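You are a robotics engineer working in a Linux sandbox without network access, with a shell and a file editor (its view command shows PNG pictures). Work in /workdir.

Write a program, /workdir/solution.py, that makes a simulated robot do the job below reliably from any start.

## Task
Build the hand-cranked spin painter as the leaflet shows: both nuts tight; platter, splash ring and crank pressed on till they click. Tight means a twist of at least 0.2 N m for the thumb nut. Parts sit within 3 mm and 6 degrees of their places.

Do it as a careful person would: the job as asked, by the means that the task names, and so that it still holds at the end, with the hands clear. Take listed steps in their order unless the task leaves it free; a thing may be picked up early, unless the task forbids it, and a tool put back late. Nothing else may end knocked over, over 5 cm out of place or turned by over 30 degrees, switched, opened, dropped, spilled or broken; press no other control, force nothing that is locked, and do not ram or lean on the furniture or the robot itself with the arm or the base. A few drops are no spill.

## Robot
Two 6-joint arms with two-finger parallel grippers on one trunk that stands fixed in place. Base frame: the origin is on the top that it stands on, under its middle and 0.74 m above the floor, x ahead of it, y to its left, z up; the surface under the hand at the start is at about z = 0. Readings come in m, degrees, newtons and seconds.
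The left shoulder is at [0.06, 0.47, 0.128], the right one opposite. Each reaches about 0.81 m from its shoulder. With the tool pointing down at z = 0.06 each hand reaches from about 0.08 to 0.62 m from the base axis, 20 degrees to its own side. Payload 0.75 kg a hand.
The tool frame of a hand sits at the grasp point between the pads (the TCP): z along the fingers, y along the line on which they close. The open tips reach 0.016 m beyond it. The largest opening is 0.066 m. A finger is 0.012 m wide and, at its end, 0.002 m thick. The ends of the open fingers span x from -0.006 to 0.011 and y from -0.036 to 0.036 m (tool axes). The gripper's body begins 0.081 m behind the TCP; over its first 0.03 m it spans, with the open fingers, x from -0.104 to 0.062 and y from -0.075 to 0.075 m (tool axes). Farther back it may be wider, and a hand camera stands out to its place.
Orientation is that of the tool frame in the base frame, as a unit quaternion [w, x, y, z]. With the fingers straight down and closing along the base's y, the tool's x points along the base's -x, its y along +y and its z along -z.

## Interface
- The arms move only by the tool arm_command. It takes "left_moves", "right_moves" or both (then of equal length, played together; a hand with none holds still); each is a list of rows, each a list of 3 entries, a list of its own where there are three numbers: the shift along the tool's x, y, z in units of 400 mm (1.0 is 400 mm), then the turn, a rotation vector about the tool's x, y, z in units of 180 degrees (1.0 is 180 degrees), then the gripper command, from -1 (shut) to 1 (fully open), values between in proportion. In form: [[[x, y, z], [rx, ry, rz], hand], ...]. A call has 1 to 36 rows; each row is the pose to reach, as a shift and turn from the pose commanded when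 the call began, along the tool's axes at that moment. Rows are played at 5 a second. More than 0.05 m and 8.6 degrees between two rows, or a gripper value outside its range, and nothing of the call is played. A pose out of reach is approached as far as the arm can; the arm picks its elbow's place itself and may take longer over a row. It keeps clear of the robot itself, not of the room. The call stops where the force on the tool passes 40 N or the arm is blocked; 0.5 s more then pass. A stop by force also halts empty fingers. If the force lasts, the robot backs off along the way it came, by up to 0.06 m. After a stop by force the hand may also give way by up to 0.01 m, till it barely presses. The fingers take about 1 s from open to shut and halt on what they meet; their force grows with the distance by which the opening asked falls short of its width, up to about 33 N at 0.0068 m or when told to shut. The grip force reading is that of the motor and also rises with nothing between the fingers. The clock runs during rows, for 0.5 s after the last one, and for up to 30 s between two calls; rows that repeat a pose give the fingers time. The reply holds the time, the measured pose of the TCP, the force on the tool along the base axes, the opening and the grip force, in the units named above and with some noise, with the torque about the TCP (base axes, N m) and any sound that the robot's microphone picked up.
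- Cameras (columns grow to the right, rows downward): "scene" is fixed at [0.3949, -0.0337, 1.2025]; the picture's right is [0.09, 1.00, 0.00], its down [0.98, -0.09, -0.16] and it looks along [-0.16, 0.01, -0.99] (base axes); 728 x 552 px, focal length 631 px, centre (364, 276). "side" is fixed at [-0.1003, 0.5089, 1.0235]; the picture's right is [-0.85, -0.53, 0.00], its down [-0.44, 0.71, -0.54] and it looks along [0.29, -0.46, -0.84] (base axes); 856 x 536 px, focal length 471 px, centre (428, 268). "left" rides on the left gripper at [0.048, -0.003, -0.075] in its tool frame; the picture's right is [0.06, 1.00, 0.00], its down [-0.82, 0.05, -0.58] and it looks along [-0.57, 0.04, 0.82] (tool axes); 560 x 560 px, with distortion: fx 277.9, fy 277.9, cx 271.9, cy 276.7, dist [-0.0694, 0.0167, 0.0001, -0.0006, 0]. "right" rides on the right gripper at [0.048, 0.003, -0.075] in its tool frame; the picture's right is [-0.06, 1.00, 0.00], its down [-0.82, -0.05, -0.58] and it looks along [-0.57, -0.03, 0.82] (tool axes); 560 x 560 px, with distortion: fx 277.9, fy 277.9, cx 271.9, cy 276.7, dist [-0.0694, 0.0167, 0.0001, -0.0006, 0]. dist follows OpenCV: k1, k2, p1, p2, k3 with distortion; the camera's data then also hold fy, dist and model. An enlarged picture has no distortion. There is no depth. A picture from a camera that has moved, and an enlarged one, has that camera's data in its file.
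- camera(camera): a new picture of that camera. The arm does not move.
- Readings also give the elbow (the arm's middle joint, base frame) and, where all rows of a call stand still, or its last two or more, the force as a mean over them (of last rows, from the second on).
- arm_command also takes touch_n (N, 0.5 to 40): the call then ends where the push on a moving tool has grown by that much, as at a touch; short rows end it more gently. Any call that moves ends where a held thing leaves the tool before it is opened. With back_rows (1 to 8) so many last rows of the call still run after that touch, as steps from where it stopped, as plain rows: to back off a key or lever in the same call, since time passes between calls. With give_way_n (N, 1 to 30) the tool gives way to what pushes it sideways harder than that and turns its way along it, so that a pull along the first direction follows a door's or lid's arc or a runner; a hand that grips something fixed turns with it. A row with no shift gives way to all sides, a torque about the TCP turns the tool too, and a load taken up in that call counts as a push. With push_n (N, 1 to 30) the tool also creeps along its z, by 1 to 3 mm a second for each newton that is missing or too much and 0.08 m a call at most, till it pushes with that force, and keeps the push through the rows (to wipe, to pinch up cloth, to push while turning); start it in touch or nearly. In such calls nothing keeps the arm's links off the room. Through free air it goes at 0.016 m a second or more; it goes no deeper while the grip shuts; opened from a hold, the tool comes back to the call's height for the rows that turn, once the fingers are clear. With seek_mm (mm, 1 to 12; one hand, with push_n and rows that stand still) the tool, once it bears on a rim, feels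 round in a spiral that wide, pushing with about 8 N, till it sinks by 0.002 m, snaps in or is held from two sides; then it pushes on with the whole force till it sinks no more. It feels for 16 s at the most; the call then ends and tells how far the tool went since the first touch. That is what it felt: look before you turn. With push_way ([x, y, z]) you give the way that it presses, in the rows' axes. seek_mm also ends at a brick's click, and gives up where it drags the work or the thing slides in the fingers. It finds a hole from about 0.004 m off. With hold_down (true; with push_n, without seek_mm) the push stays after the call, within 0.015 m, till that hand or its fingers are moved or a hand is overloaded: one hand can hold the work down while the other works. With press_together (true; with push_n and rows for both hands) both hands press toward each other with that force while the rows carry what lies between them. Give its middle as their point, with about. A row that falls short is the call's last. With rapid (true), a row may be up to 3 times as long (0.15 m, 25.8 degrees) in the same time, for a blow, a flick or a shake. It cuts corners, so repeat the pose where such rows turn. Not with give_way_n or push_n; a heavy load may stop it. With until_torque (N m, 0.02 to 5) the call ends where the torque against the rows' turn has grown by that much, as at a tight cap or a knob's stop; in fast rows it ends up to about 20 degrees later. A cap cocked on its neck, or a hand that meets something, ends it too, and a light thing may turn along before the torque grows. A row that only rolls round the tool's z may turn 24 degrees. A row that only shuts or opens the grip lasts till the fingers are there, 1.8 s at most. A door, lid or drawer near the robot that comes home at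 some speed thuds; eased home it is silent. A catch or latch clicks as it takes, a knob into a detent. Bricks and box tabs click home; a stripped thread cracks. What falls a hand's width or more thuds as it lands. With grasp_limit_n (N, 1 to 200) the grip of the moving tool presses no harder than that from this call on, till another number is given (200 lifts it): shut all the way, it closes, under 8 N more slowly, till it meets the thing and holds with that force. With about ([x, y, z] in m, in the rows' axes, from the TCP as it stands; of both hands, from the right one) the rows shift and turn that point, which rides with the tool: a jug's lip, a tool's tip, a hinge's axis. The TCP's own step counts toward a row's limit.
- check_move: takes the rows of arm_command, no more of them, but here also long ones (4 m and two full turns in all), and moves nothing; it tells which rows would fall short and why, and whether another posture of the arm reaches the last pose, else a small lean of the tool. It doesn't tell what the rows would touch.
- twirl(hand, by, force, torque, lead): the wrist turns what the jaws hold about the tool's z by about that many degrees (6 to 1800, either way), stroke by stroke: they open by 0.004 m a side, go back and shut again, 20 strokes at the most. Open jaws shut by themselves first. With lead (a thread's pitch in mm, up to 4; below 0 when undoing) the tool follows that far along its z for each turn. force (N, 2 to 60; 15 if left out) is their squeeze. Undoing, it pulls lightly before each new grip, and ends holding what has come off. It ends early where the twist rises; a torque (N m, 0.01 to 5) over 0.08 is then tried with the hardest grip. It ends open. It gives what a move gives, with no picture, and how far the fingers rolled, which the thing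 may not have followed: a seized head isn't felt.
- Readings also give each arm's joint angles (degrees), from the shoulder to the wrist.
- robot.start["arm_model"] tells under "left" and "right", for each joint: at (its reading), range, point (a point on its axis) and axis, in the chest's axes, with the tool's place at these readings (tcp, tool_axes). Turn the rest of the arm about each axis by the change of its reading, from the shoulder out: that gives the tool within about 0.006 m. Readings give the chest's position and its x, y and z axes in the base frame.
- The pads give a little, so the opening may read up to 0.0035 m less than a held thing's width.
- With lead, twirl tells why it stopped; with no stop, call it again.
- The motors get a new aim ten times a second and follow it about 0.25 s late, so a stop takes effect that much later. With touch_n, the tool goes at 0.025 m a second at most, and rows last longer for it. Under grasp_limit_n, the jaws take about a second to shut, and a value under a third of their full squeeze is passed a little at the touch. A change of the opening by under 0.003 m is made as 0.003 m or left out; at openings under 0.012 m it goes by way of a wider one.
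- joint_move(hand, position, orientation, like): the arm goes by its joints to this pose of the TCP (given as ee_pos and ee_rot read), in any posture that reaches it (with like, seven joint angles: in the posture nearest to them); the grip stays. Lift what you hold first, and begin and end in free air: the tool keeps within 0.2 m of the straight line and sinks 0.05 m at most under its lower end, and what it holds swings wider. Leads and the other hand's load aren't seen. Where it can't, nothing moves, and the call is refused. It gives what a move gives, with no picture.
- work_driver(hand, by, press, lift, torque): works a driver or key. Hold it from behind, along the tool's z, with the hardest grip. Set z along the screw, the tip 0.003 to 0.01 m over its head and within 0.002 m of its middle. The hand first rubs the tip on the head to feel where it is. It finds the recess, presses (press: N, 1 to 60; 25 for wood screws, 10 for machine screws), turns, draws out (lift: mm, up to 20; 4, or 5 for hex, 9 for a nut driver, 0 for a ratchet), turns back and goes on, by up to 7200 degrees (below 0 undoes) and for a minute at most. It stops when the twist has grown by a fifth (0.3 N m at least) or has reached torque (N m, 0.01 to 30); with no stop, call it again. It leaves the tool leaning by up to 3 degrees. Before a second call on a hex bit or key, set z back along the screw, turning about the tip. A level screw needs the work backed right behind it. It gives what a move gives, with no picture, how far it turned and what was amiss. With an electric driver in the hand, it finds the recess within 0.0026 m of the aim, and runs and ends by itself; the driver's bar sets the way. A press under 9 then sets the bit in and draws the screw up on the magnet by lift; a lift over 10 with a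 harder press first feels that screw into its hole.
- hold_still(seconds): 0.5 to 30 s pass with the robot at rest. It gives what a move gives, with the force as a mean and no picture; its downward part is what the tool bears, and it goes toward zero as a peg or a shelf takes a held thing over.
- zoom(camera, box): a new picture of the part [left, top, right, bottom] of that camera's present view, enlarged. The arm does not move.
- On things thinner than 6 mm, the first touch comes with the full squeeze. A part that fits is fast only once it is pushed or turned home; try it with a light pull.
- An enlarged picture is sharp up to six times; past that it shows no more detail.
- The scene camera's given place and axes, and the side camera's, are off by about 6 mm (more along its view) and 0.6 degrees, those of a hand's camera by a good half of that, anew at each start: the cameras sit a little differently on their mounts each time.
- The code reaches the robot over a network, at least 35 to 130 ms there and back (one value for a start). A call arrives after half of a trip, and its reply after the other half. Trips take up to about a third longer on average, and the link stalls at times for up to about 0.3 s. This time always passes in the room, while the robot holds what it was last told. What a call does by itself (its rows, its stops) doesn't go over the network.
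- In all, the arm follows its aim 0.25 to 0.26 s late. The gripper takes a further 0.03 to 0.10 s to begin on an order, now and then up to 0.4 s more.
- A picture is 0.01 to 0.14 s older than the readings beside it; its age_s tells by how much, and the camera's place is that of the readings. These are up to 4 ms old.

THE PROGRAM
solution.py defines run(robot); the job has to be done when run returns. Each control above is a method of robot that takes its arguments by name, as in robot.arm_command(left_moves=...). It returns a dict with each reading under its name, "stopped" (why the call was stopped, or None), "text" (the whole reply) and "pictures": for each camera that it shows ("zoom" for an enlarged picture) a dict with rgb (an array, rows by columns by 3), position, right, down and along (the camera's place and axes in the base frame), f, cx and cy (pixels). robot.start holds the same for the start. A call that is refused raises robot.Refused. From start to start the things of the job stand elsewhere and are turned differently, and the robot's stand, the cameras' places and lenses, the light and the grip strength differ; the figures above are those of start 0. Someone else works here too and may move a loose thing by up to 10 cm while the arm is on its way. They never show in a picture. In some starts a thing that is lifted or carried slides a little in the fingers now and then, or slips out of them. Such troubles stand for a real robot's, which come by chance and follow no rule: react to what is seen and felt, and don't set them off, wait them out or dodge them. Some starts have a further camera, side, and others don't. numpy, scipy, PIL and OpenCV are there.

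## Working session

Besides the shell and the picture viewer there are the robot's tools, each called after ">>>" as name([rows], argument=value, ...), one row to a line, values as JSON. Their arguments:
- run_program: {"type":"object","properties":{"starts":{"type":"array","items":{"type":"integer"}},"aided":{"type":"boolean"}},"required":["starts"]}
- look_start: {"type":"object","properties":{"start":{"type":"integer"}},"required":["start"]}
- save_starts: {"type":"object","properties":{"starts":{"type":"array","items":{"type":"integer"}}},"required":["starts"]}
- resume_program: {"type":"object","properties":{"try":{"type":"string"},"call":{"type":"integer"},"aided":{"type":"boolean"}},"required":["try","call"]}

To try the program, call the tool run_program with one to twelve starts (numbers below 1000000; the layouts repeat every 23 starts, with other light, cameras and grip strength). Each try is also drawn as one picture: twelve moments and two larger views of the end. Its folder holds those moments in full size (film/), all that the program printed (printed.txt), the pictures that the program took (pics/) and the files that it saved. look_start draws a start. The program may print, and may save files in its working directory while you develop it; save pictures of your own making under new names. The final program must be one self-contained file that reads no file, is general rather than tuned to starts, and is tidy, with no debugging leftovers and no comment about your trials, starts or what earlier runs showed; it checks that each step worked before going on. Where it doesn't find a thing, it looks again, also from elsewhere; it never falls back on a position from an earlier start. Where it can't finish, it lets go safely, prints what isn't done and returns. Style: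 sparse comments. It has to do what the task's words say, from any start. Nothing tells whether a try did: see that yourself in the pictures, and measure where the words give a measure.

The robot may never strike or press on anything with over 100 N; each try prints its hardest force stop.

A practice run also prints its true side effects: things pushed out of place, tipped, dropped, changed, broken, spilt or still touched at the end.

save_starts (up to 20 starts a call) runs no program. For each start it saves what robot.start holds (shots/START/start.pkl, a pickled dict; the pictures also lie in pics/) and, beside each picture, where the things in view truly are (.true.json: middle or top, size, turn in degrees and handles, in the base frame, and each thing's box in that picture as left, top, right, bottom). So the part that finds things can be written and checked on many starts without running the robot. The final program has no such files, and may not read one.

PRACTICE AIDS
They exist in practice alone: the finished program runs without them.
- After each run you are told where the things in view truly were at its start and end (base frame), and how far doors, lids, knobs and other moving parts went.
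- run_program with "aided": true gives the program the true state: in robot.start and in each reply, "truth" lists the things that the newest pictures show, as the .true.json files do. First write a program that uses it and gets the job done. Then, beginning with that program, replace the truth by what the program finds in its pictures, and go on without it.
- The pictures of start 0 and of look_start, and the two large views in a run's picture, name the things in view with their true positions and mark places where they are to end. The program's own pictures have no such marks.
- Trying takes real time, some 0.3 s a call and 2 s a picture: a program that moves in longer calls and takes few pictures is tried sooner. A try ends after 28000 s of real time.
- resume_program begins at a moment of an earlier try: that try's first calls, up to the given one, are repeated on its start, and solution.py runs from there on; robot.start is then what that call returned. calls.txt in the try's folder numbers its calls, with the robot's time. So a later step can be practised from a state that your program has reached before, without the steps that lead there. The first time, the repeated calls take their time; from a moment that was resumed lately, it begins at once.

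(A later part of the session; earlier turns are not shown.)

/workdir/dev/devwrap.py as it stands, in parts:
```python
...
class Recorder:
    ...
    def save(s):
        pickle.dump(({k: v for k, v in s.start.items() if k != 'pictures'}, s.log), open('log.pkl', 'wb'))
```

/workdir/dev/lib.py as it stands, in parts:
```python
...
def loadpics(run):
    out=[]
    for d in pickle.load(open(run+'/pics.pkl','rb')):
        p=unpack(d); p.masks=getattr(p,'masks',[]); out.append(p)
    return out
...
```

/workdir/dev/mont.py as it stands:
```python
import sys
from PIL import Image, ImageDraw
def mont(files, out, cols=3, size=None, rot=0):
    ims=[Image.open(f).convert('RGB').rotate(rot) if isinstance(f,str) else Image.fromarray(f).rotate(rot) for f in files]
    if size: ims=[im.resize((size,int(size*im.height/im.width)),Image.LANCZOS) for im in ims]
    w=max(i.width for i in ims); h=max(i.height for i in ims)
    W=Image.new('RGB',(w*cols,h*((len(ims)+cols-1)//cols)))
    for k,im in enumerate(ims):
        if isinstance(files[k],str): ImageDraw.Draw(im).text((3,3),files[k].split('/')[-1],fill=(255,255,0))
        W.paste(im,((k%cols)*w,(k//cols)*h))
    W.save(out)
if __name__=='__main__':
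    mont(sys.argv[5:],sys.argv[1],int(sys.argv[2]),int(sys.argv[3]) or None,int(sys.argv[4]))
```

```bash
cd /workdir && cat src/h_survey.py dev/devwrap.py dev/e12.py dev/lib.py
```

```text
# ---------------------------------------------------------------- surveying the table

class Survey:
    """Calibrates the arms and keeps track of where the parts are."""

    # Hand poses for the left arm: place, yaw, pitch and roll. The right arm mirrors them.
    HIGH_VIEWS = [(0.30, 0.30, 0.18, 30, 0, 0), (0.30, 0.28, 0.17, 120, -10, 0), (0.22, 0.12, 0.2, 40, -20, 0)]
    LOW_VIEWS = [(0.19, 0.17, 0.14, 150, 0, 15), (0.16, 0.07, 0.14, 60, 20, 0), (0.18, 0.0, 0.135, 0, -10, -12),
                 (0.28, 0.02, 0.14, 100, 0, 0), (0.32, 0.25, 0.14, -50, 5, 10)]

    def __init__(self, robot):
        self.robot = robot
        self.arms = {side: Arm(robot, side) for side in ("left", "right")}
        self.fixed = {camera: Picture(data, camera) for camera, data in robot.start["pictures"].items()
                      if camera not in self.arms}
        self.calibration = Calibration(self.arms, self.fixed)
        self.room = Room(self.arms.values())
        self.tones, self.active = {}, None

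    def go(self, arm, goal, width=None, load=(), skip=()):
        if self.active not in (None, arm):
            self.park()
        self.active = arm
        grip = None if width is None else arm.opening(width)
        reply = arm.travel(self.room.route(arm, goal, arm.width if load else max(arm.width, width or 0), load, skip), grip)
        if reply["stopped"] or norm(arm.tool()[:3, 3] - arm.tool(goal)[:3, 3]) > 0.025:
            raise Failed("the arm did not get where it was sent")

    @staticmethod
    def parked(arm):
        return arm.joints(tool_pose((0.36, 0.88 * arm.shoulder[1], 0.24), 0))

    def park(self):
        if self.active:
            self.go(self.active, self.parked(self.active), Arm.OPEN)
            self.active = None

    def fixed_view(self, camera, box=None):
        if box is None:
            data = self.robot.camera(camera=camera)["pictures"][camera]
        else:
            data = self.robot.zoom(camera=camera, box=[int(b) for b in box])["pictures"]["zoom"]
        picture = Picture(data, camera)
        picture.T, picture.table = self.calibration.pose(picture), self.tones.get(camera)
        picture.masks = placed([solid for arm in self.arms.values() for solid in arm.solids()], inv(picture.T))
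        return picture

    def overview(self):
        """Whole and enlarged views of the work area from the fixed cameras."""
        pictures = [self.fixed_view(camera) for camera in self.fixed]
        area = np.mgrid[-0.05:0.66:0.03, -0.62:0.56:0.03, 0:1].reshape(3, -1).T
        for whole in list(pictures):
            uv = whole.project(area)
            uv = uv[whole.inside(uv)]
            low, size = uv.min(0), np.ptp(uv, axis=0)
            count = 3 if whole.source == "scene" else 2
            for corner in itertools.product(np.linspace(0, 1 - 1.2 / count, count), repeat=2):
                tile = low + size * corner, low + size * np.add(corner, 1.2 / count)
                if np.all((uv > tile[0]) & (uv < tile[1]), 1).mean() > 0.04:
                    pictures.append(self.fixed_view(whole.source, np.concatenate(tile)))
        return pictures

    def hand_view(self, arm, target=None, radius=0.0):
        """A picture from the hand's camera, enlarged to this radius round a target."""
        box = None
        if target is not None:
            whole = arm.lens
            whole.T = arm.camera()
            half = np.clip(whole.f * radius / norm(target - whole.eye), whole.size[0] / 12, whole.size[0] / 2)
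            middle = np.clip(whole.project(target), half, whole.size - half)
            box = *(middle - half), *(middle + half)
        picture = arm.look(box)
        picture.table = self.tones.get(arm.side)
        return picture

    def tour(self, arm, views):
        side, pictures = np.sign(arm.shoulder[1]), []
        for x, y, z, yaw, pitch, roll in views:
            T = tool_pose((x, side * y, z), -side * yaw * DEG, pitch * DEG) @ turn(0, side * roll * DEG)
            q = arm.joints(T)
            if reachable(q) and self.room.clearance(arm, q, Arm.OPEN, self.room.obstacles()) > 0.02:
                with contextlib.suppress(Failed):
                    self.go(arm, q, Arm.OPEN)
                    arm.play([arm.aim])
                    pictures.append(self.hand_view(arm))
        return pictures

    def calibrate(self, pictures):
        for picture in pictures:
            self.calibration.add(picture)
        agreed = self.calibration.solve()
        for picture in pictures:
            picture.T = self.calibration.pose(picture)
        return agreed

    def set_tones(self, pictures):
        for source in {picture.source for picture in pictures} - set(self.tones):
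            self.tones[source] = np.median([table_tone(picture) for picture in pictures if picture.source == source
                                            and picture.f < 1.2 * min(p.f for p in pictures if p.source == source)], 0)
        for picture in pictures:
            picture.table = self.tones[picture.source]

    def prepare(self):
        for arm in self.arms.values():
            arm.travel([self.parked(arm)], 1.0)
        pictures = self.overview()
        self.set_tones(pictures)
        self.calibrate(pictures)
        self.room.leaflet = find_leaflet(pictures[:len(self.fixed)])
        for arm, views in itertools.product(self.arms.values(), (self.HIGH_VIEWS, self.LOW_VIEWS)):
            toured = self.tour(arm, views)
            agreed = self.calibrate(toured)
            pictures += toured
        self.park()
        if min(agreed.values()) < 4:
            raise Failed("the arms could not be calibrated")
        for picture in pictures:
            picture.T = self.calibration.pose(picture)
        self.set_tones(pictures)
        self.take_stock(pictures, [*KIT, WASHER_REST, BRIDGE_REST])
        self.pictures = pictures
        self.search(KIT)

    def take_stock(self, pictures, kinds):
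        """Adds the parts that these pictures show; where two claim one spot, the larger and surer one stays."""
        seen = [Part(*s) for s in ranked([s for picture in pictures for s in sightings(picture, kinds)]) if s[2] > 0.42]
        claims = sorted(self.room.parts + seen, key=lambda part: (not part.fitted, -part.score * part.kind.radius ** 0.2))
        rests = [part.footprint for part in claims if part.kind is WASHER_REST]
        taken, kept = self.room.taken(), []
        for part in claims:
            outline = part.footprint
            if not part.fitted:
                if any(overlap(outline, other) > 0.6 for other in taken) or any(
                        {part.kind, other.kind} not in STACKS and overlap(outline, theirs) > 0.3 for other, theirs in kept):
                    continue
                if part.kind is WASHER and part.T[2, 3] > 0.01 and not any(overlap(outline, rest) > 0.5 for rest in rests):
                    continue
            kept.append((part, outline))
        self.room.parts = [part for part, _ in kept]

    def outlooks(self):
        """Pictures of the table from ever more places."""
        self.park()
        yield self.overview()
        for arm in self.arms.values():
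            yield self.tour(arm, [(0.3, 0.16, 0.24, 0, 0, 0)]) + self.overview()
        for arm, bearing in itertools.product(self.arms.values(), range(-25, 120, 35)):
            ahead = np.array([np.cos(bearing * DEG), -np.sin(bearing * DEG)])
            yield self.tour(arm, [(*(abs(arm.shoulder[:2]) + out * ahead), 0.2, bearing, pitch, 0)
                                  for out, pitch in ((0.28, -35), (0.44, -10))])

    def search(self, wanted):
        """Looks until so many parts of each kind are known with some certainty."""
        def missing():
            return [kind for kind, count in wanted.items()
                    if sum(part.kind is kind and part.score > 0.75 for part in self.room.parts) < count]

        outlooks = self.outlooks()
        while missing() and (pictures := next(outlooks, None)) is not None:
            self.pictures += pictures; dbg('search', [k.name for k in missing()])
            self.take_stock(pictures, [*missing(), WASHER_REST])

import pickle, time, sys, os
np.set_printoptions(precision=2, suppress=True, linewidth=220)
_LOGF = None
def dbg(*a):
    global _LOGF
    if _LOGF is None: _LOGF = open('dbg.txt', 'w')
    print(*a, file=_LOGF, flush=True)
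class Recorder:
    def __init__(s, robot):
        s._r, s.start, s.Refused, s.log, s.n = robot, robot.start, robot.Refused, [], 0
        s.t = 0
    def __getattr__(s, name):
        def call(**kw):
            s.n += 1
            r = getattr(s._r, name)(**kw)
            s.t = r.get('time', s.t)
            s.log.append((name, kw, {k: v for k, v in r.items() if k not in ('pictures', 'truth')}))
            ex = [x for x in r['text'].split('\n') if not x.startswith(('left_', 'right_', 'chest', 'time', 'left joints', 'right joints', 'taken', 'hardest', 'stops so')) and 'of its own' not in x]
            if ex: dbg(f'   [{s.n} {name}]', ' | '.join(ex)[:400])
            return r
        return call
    def save(s):
        pickle.dump(({k: v for k, v in s.start.items() if k != 'pictures'}, s.log), open('log.pkl', 'wb'))
def run(robot):
    robot = Recorder(robot); t = time.time()
    s = Survey(robot)
    try:
        s.prepare()
    finally:
        dbg('time', time.time() - t, 'leaflet', s.room.leaflet[:3, 3], yaw_of(s.room.leaflet) / DEG, 'gap', np.median(np.abs(s.calibration.gaps(s.calibration.values))) * .5)
        for p in s.room.parts: dbg(p.kind.name, p.T[:3, 3] / MM, round(yaw_of(p.T) / DEG), round(p.score, 2))
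        robot.save()
        for p in s.pictures: p.__dict__.pop('tones', None)
        pickle.dump([{k: v for k, v in p.__dict__.items() if k not in ('masks',)} for p in s.pictures], open('pics.pkl', 'wb'))
import sys, glob, json, pickle, os
from PIL import Image
for _f in sorted(glob.glob('/workdir/src/*.py')): exec(compile(open(_f).read(), _f, 'exec'))
np.set_printoptions(precision=2, suppress=True, linewidth=220)
def loadpic(f, source=None):
    d = json.load(open(f[:-4] + '.json')); d['rgb'] = np.array(Image.open(f).convert('RGB')); return d
class FakeRobot:
    def __init__(s, run):
        s.start, s.log = pickle.load(open(run + '/log.pkl', 'rb'))
        s.start['pictures'] = {f.split('_')[-1][:-4]: loadpic(f) for f in glob.glob(run + '/pics/000_*.png')}
def picfiles(run):
    return [f for f in sorted(glob.glob(run + '/pics/*.png'), key=lambda f: int(f.split('/')[-1].split('_')[0])) if not f.split('/')[-1].startswith('000_')]
from mont import mont
def unpack(d):
    p = Picture.__new__(Picture); p.__dict__.update(d); return p
def loadviews(run):
    out, arms = pickle.load(open(run + '/views.pkl', 'rb'))
    return [(n, unpack(d)) for n, d in out], arms
def replay(run, n=None):
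    """pictures of a run, in order, with joints"""
    rb = FakeRobot(run); arms = {s: Arm(rb, s) for s in ('left', 'right')}; fs = iter(picfiles(run)); out = []; last = rb.start
    for i, (name, kw, r) in enumerate(rb.log):
        if name in ('camera', 'zoom'):
            p = Picture(loadpic(next(fs)), kw['camera']); p.call = i + 1
            if p.source in arms:
                a = arms[p.source]; p.joints = a.solve(p.given @ inv(a.mount)); p.masks = placed(fingers(last[p.source + '_grip_width']), inv(a.mount))
            out.append(p)
            if n and len(out) >= n: break
        else: last = r
    return rb, arms, out
def overlay(p,solids,others=(),scale=1,col=(0,255,255),im=None):
    if im is None: im=cv2.resize(p.rgb,None,fx=scale,fy=scale,interpolation=cv2.INTER_CUBIC)
    pts,_=outline(list(solids),p,others)
    for u in p.project(pts): cv2.circle(im,tuple(np.round(((u+.5)*scale-.5)*16).astype(int)),13,col,-1,cv2.LINE_AA,4)
    return im
KINDS=[*KIT,WASHER_REST,BRIDGE_REST]
dbg=print
KN={k.name:k for k in KINDS}; KN['spinner base']=BASE
def truth_pose(t):
    return flat(t['centre'][0],t['centre'][1],t['foot_top_z'][0],t['yaw']*DEG)
def loadpics(run):
    out=[]
    for d in pickle.load(open(run+'/pics.pkl','rb')):
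        p=unpack(d); p.masks=getattr(p,'masks',[]); out.append(p)
    return out
def crop(p,at,r,size=200):
    uv=p.project(np.array(at)); h=p.f*r/norm(np.array(at)-p.eye); s=size/(2*h)
    return cv2.warpAffine(p.rgb,np.float32([[s,0,size/2-s*uv[0]],[0,s,size/2-s*uv[1]]]),(size,size),flags=cv2.INTER_CUBIC)
def label(im,t):
    im=im.copy(); cv2.putText(im,t,(2,12),0,0.42,(0,0,0),3); cv2.putText(im,t,(2,12),0,0.42,(255,255,0),1); return im
def show(run,kind,T,r=None):
    ims=[]
    for k,p in enumerate(loadpics(run)):
        if in_sight(p,T[None,:3,3].copy(),[])[0]:
            U,sc=judge(kind,T,p,0.008); pts=np.concatenate([apply(U@s.at,s.core) for s in kind.coloured])
            t=np.median(sample(p.tones,p.project(pts)),0)-p.table
            ims.append(label(crop(p,T[:3,3],r or kind.radius*1.8),'%d %.2f %.2f|%.1f %.2f %.2f'%(k,sc,colour_share(kind,U,p),t.mean(),t[0]-t[1],t[1]-t[2])))
    return ims
```

View /workdir/start0/pics/000_scene.png

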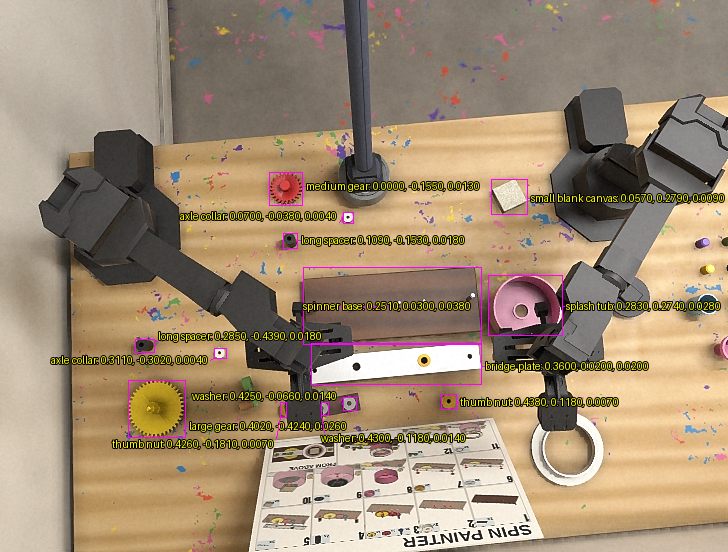

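```bash
cd /workdir && ls runs/017_start2 && for s in 1 2 4 5 7 10; do echo "== $s"; grep -v '^   \[' runs/017_start$s/dbg.txt; done; cat shots/2/*/000_scene.true.json 2>/dev/null | head -50; ls shots/2
```

```text
calls.txt
dbg.txt
film
film.png
log.pkl
pics
pics.pkl
printed.txt
solution.py
== 1
time 123.98620915412903 leaflet [0.54 0.02 0.  ] 0.4095796380759167 gap 0.14105799496028082
bridge plate [412.09  10.91  12.  ] -89 1.52
splash tub [273.09 310.4    0.  ] 0 1.52
splash ring [447.65 294.3    0.  ] 0 1.34
large gear [ 374.04 -227.21    0.  ] 0 1.37
small blank canvas [143.11 103.45   0.  ] 60 1.48
platter [407.44 460.47   0.  ] 71 1.26
base [305.55  40.1    0.  ] -91 0.86
thumb nut [163.11  35.21   0.  ] 0 1.44
long spacer [126.37 -63.35   0.  ] 0 1.46
crank [ 489.45 -322.82   12.  ] 165 1.06
medium gear [ 447.41 -416.03    0.  ] 7 1.13
washer [497.05 -42.72  13.  ] 0 1.37
washer [493.21   9.25  13.  ] 0 1.36
thumb nut [481.28  82.56   0.  ] 0 1.28
axle collar [ 256.62 -246.19    0.  ] 0 1.32
long spacer [ 280.41 -476.11    0.  ] 0 1.21
axle collar [ 163.96 -239.79    0.  ] 0 1.22
small gear [ 221.47 -164.01    0.  ] -9 1.08
washer rest [495.08 -16.95   0.  ] 94 0.82
axle collar [ 105.96 -322.56    0.  ] 0 1.05
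washer rest [-85.59 -78.95   0.  ] 106 0.6
== 2
search ['base', 'platter', 'crank']
search ['platter', 'crank']
search ['platter', 'crank']
search ['platter', 'crank']
search ['platter', 'crank']
search ['platter', 'crank']
search ['platter', 'crank']
search ['platter', 'crank']
search ['platter', 'crank']
search ['platter', 'crank']
search ['platter', 'crank']
search ['platter', 'crank']
search ['platter', 'crank']
time 188.5251829624176 leaflet [0.53 0.02 0.  ] 0.10333619192563018 gap 0.1591574400091611
splash tub [ 78.79 194.15   0.  ] 0 1.57
bridge rest [412.63  17.04   0.  ] 90 1.39
bridge plate [145.19 -75.29   0.  ] 87 1.14
small blank canvas [534.63 373.07   0.  ] 41 1.46
splash ring [407.42 302.33   0.  ] 0 1.28
large gear [ 395.83 -223.15    0.  ] 0 1.15
medium gear [ 344.1  -344.76    0.  ] 5 1.17
thumb nut [217.23 271.59   0.  ] 0 1.31
base [300.03  19.33   0.  ] -89 0.78
washer [480.94 -55.72  13.  ] 0 1.26
long spacer [ 309.58 -225.33    0.  ] 0 1.26
long spacer [ 523.11 -245.53    0.  ] 0 1.26
washer [ 469.67 -106.26   13.  ] 0 1.19
axle collar [ 237.8 -376.3    0. ] 0 1.23
thumb nut [479.28  47.65   0.  ] 0 1.16
washer rest [474.87 -80.95   0.  ] 77 0.81
small gear [ 414.67 -431.02    0.  ] -13 0.96
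axle collar [ 512.93 -328.87    0.  ] 0 1.05
axle collar [ 211.18 -303.73    0.  ] 0 1.01
crank [ 661.94 -250.61   12.  ] -12 0.73
crank [ 663.61 -260.81   12.  ] 6 0.42
platter [201.76 470.52   0.  ] 1 0.44
== 4
time 132.17747735977173 leaflet [0.52 0.01 0.  ] -0.2554663857809156 gap 0.1258905628633289
bridge plate [418.18   9.36  12.  ] -90 1.55
splash tub [289.93 301.91   0.  ] 0 1.54
base [274.46  14.36   0.  ] -88 1.21
splash ring [441.51 277.51   0.  ] 0 1.42
large gear [ 304.61 -243.36    0.  ] 2 1.34
platter [ 97.25 206.59   0.  ] 101 1.35
small blank canvas [461.23 415.71   0.  ] 69 1.37
thumb nut [128.35  54.48   0.  ] 0 1.47
medium gear [ 348.12 -480.24    0.  ] 6 1.21
long spacer [  92.5  -122.82    0.  ] 0 1.46
axle collar [ 132.56 -175.92    0.  ] 0 1.49
axle collar [ 175.61 -181.39    0.  ] 0 1.46
crank [ 498.44 -336.5    12.  ] 121 1.07
washer [488.93 -32.5   13.  ] 0 1.4
washer [482.69 -84.18  13.  ] 0 1.37
long spacer [ 659.17 -286.92    0.  ] 0 1.26
axle collar [ 196.95 -335.03    0.  ] 0 1.28
small gear [103.09  -6.06   0.  ] -9 1.09
thumb nut [549.9  265.58   0.  ] 0 1.03
washer rest [485.84 -58.16   0.  ] 83 0.76
== 5
search ['axle collar', 'large gear']
search ['axle collar', 'large gear']
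search ['axle collar', 'large gear']
time 158.65960693359375 leaflet [ 0.53 -0.08  0.  ] 0.2004311925657692 gap 0.13244484213839613
bridge plate [426.94 -80.4   12.  ] -90 1.48
base [300.41 -89.39   0.  ] -88 1.31
splash tub [275.68 210.47   0.  ] 0 1.55
splash ring [490.74 329.     0.  ] 0 1.3
platter [125.86 262.55   0.  ] 89 1.41
small blank canvas [61.23 95.45  0.  ] -7 1.44
large gear [ 575.61 -396.55    0.  ] 5 1.21
washer [ 500.2 -224.7   13. ] 0 1.52
washer [ 496.79 -172.77   13.  ] 0 1.5
crank [ 228.21 -575.29   12.  ] 77 1.11
long spacer [ 317.73 -304.82    0.  ] 0 1.46
long spacer [171.35  -5.72   0.  ] 0 1.41
thumb nut [489.33 -14.05   0.  ] 0 1.3
thumb nut [386.13 139.7    0.  ] 0 1.23
small gear [ 223.97 -385.09    0.  ] 1 1.12
medium gear [ 435.65 -360.9     0.  ] 2 0.88
crank [ 239.66 -575.24   12.  ] 90 0.81
axle collar [ 498.73 -289.67    0.  ] 0 1.02
axle collar [ 297.11 -481.94    0.  ] 0 0.9
axle collar [ 372.55 -519.85    0.  ] 0 0.85
axle collar [180.4   10.65   0.  ] 0 0.68
washer rest [ 497.93 -197.64    0.  ] 92 0.46
== 7
time 129.00951385498047 leaflet [ 0.53 -0.1   0.  ] 1.6943576660539608 gap 0.1379259074135719
bridge plate [ 420.58 -171.64   12.  ] -92 1.54
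splash tub [222.42  92.46   0.  ] 0 1.56
base [ 262.21 -181.88    0.  ] -85 1.24
splash ring [410.26 132.69   0.  ] 0 1.41
platter [194.45 233.11   0.  ] 93 1.44
small blank canvas [154.07 342.98   0.  ] 75 1.41
washer [ 486.18 -263.66   13.  ] 0 1.47
washer [ 485.19 -315.69   13.  ] 0 1.43
medium gear [ 572.36 -438.23    0.  ] -7 1.15
long spacer [ 153.66 -262.43    0.  ] 0 1.41
thumb nut [ 479.93 -143.53    0.  ] 0 1.27
thumb nut [ 481.68 -194.04    0.  ] 0 1.26
large gear [ 434.42 -444.95    0.  ] 0 0.95
crank [ 500.47 -550.04   12.  ] 13 0.93
small blank canvas [375.03 527.57   0.  ] 6 0.98
long spacer [ 219.34 -487.07    0.  ] 0 1.17
axle collar [ 275.78 -446.75    0.  ] 0 1.15
axle collar [ 230.91 -569.33    0.  ] 0 1.0
washer rest [ 485.56 -289.03    0.  ] 89 0.7
small gear [ 324.44 -612.68    0.  ] 2 0.84
axle collar [ 331.83 -541.71    0.  ] 0 0.82
platter [439.5  544.61   0.  ] 83 0.52
crank [ 503.34 -551.5    12.  ] -72 0.46
== 10
time 126.97736763954163 leaflet [0.44 0.04 0.  ] 0.4171662462085467 gap 0.1419506764364642
bridge plate [304.72  -4.98  12.  ] -91 1.52
splash tub [188.84 267.47   0.  ] 0 1.53
base [190.66  12.38   0.  ] -92 1.18
splash ring [340.   275.13   0.  ] 0 1.38
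large gear [ 248.51 -416.8     0.  ] 1 1.18
small blank canvas [276.44 447.21   0.  ] 75 1.26
long spacer [ 170.33 -217.78    0.  ] 0 1.58
washer [386.93 -40.45  13.  ] 0 1.54
crank [ 361.2  -198.23   12.  ] -7 1.16
washer [388.94 -92.36  13.  ] 0 1.45
thumb nut [383.88 159.57   0.  ] 0 1.41
medium gear [ 428.78 -325.75    0.  ] -4 1.16
axle collar [ 202.54 -270.19    0.  ] 0 1.46
long spacer [ -60.5  -237.01    0.  ] 0 1.4
thumb nut [16.17 77.22  0.  ] 0 1.28
axle collar [359.27  44.08   0.  ] 0 1.23
small gear [ 380.76 -150.78    0.  ] -4 1.1
platter [ 41.41 314.93   0.  ] -3 0.82
washer rest [387.04 -66.87   0.  ] 93 0.76
axle collar [  -9.65 -307.83    0.  ] 0 0.84
washer rest [ 662.99 -237.07    0.  ] 90 0.47
{"time_s": 0.0, "things": [{"name": "spinner base", "centre": [0.297, 0.025, 0.038], "size": [0.33, 0.125, 0.076], "yaw": -89.0, "tilt": 0, "foot_top_z": [0.0, 0.076], "box": [263, 189, 406, 344]}, {"name": "axle collar", "centre": [0.209, -0.299, 0.004], "size": [0.02, 0.02, 0.008], "yaw": 65.0, "tilt": 0, "foot_top_z": [0.0, 0.008], "box": [312, 166, 322, 175]}, {"name": "axle collar", "centre": [0.235, -0.372, 0.004], "size": [0.02, 0.02, 0.008], "yaw": -33.0, "tilt": 0, "foot_top_z": [0.0, 0.008], "box": [289, 153, 299, 161]}, {"name": "axle collar", "centre": [0.51, -0.325, 0.004], "size": [0.02, 0.02, 0.008], "yaw": -143.0, "tilt": 0, "foot_top_z": [0.0, 0.008], "box": [157, 188, 169, 197]}, {"name": "large gear", "centre": [0.393, -0.219, 0.026], "size": [0.104, 0.104, 0.052], "yaw": -90.0, "tilt": 0, "foot_top_z": [0.0, 0.052], "box": [206, 184, 264, 225]}, {"name": "medium gear", "centre": [0.341, -0.34, 0.013], "size": [0.064, 0.064, 0.026], "yaw": -40.0, "tilt": 0, "foot_top_z": [0.0, 0.026], "box": [231, 161, 264, 183]}, {"name": "small gear", "centre":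 [0.412, -0.427, 0.03], "size": [0.034, 0.034, 0.06], "yaw": -13.0, "tilt": 0, "foot_top_z": [0.0, 0.06], "box": [195, 134, 212, 165]}, {"name": "bridge plate", "centre": [0.143, -0.071, 0.009], "size": [0.326, 0.048, 0.017], "yaw": 87.0, "tilt": 0, "foot_top_z": [0.0, 0.017], "box": [351, 177, 441, 279]}, {"name": "long spacer", "centre": [0.52, -0.242, 0.018], "size": [0.022, 0.022, 0.035], "yaw": 147.0, "tilt": 0, "foot_top_z": [0.0, 0.035], "box": [155, 197, 171, 220]}, {"name": "washer", "centre": [0.479, -0.052, 0.014], "size": [0.024, 0.024, 0.002], "yaw": -103.0, "tilt": 0, "foot_top_z": [0.013, 0.015], "box": [199, 259, 214, 269]}, {"name": "long spacer", "centre": [0.307, -0.221, 0.018], "size": [0.022, 0.022, 0.035], "yaw": 155.0, "tilt": 0, "foot_top_z": [0.0, 0.035], "box": [273, 181, 287, 204]}, {"name": "washer", "centre": [0.467, -0.103, 0.014], "size": [0.024, 0.024, 0.002], "yaw": -103.0, "tilt": 0, "foot_top_z": [0.013, 0.015], "box": [200, 241, 215, 250]}, {"name": "splash tub", "centre": [0.077, 0.198, 0.028], "size": [0.124, 0.124, 0.056], "yaw": 11.0, "tilt": 0, "foot_top_z": [0.0, 0.056], "box": [460, 252, 548, 332]}, {"name": "small blank canvas", "centre": [0.533, 0.376, 0.009], "size": [0.05, 0.05, 0.018], "yaw": 131.0, "tilt": 0, "foot_top_z": [0.0, 0.018], "box": [202, 456, 264, 514]}, {"name": "thumb nut", "centre": [0.215, 0.276, 0.007], "size": [0.027, 0.027, 0.013], "yaw": -123.0, "tilt": 0, "foot_top_z": [0.0, 0.013], "box": [433, 348, 453, 366]}, {"name": "thumb nut", "centre": [0.477, 0.051, 0.007], "size": [0.027, 0.027, 0.013], "yaw": 28.0, "tilt": 0, "foot_top_z": [0.0, 0.013], "box": [212, 296, 231, 312]}]}pics
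start.pkl
```

```bash
cd /workdir && cat dev/mont.py && cat > dev/q1.py <<'E'
import sys; sys.path.insert(0,'/workdir/dev')
from lib import *
ims=[]
for s in (2,7,5,10):
    P=loadpics(f'runs/017_start{s}')
    ims.append(P[0].rgb)
    print(s,[p.source for p in P[:2]], P[0].rgb.shape)
h=max(i.shape[0] for i in ims); w=max(i.shape[1] for i in ims)
ims=[cv2.copyMakeBorder(i,0,h-i.shape[0],0,w-i.shape[1],0) for i in ims]
Image.fromarray(np.vstack([np.hstack(ims[:2]),np.hstack(ims[2:])])).save('v/q1.png')
E
python dev/q1.py
```

```text
import sys
from PIL import Image, ImageDraw
def mont(files, out, cols=3, size=None, rot=0):
    ims=[Image.open(f).convert('RGB').rotate(rot) if isinstance(f,str) else Image.fromarray(f).rotate(rot) for f in files]
    if size: ims=[im.resize((size,int(size*im.height/im.width)),Image.LANCZOS) for im in ims]
    w=max(i.width for i in ims); h=max(i.height for i in ims)
    W=Image.new('RGB',(w*cols,h*((len(ims)+cols-1)//cols)))
    for k,im in enumerate(ims):
        if isinstance(files[k],str): ImageDraw.Draw(im).text((3,3),files[k].split('/')[-1],fill=(255,255,0))
        W.paste(im,((k%cols)*w,(k//cols)*h))
    W.save(out)
if __name__=='__main__':
    mont(sys.argv[5:],sys.argv[1],int(sys.argv[2]),int(sys.argv[3]) or None,int(sys.argv[4]))
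2 ['scene', 'side'] (552, 728, 3)
7 ['scene', 'side'] (552, 728, 3)
5 ['scene', 'side'] (552, 728, 3)
10 ['scene', 'side'] (552, 728, 3)
```

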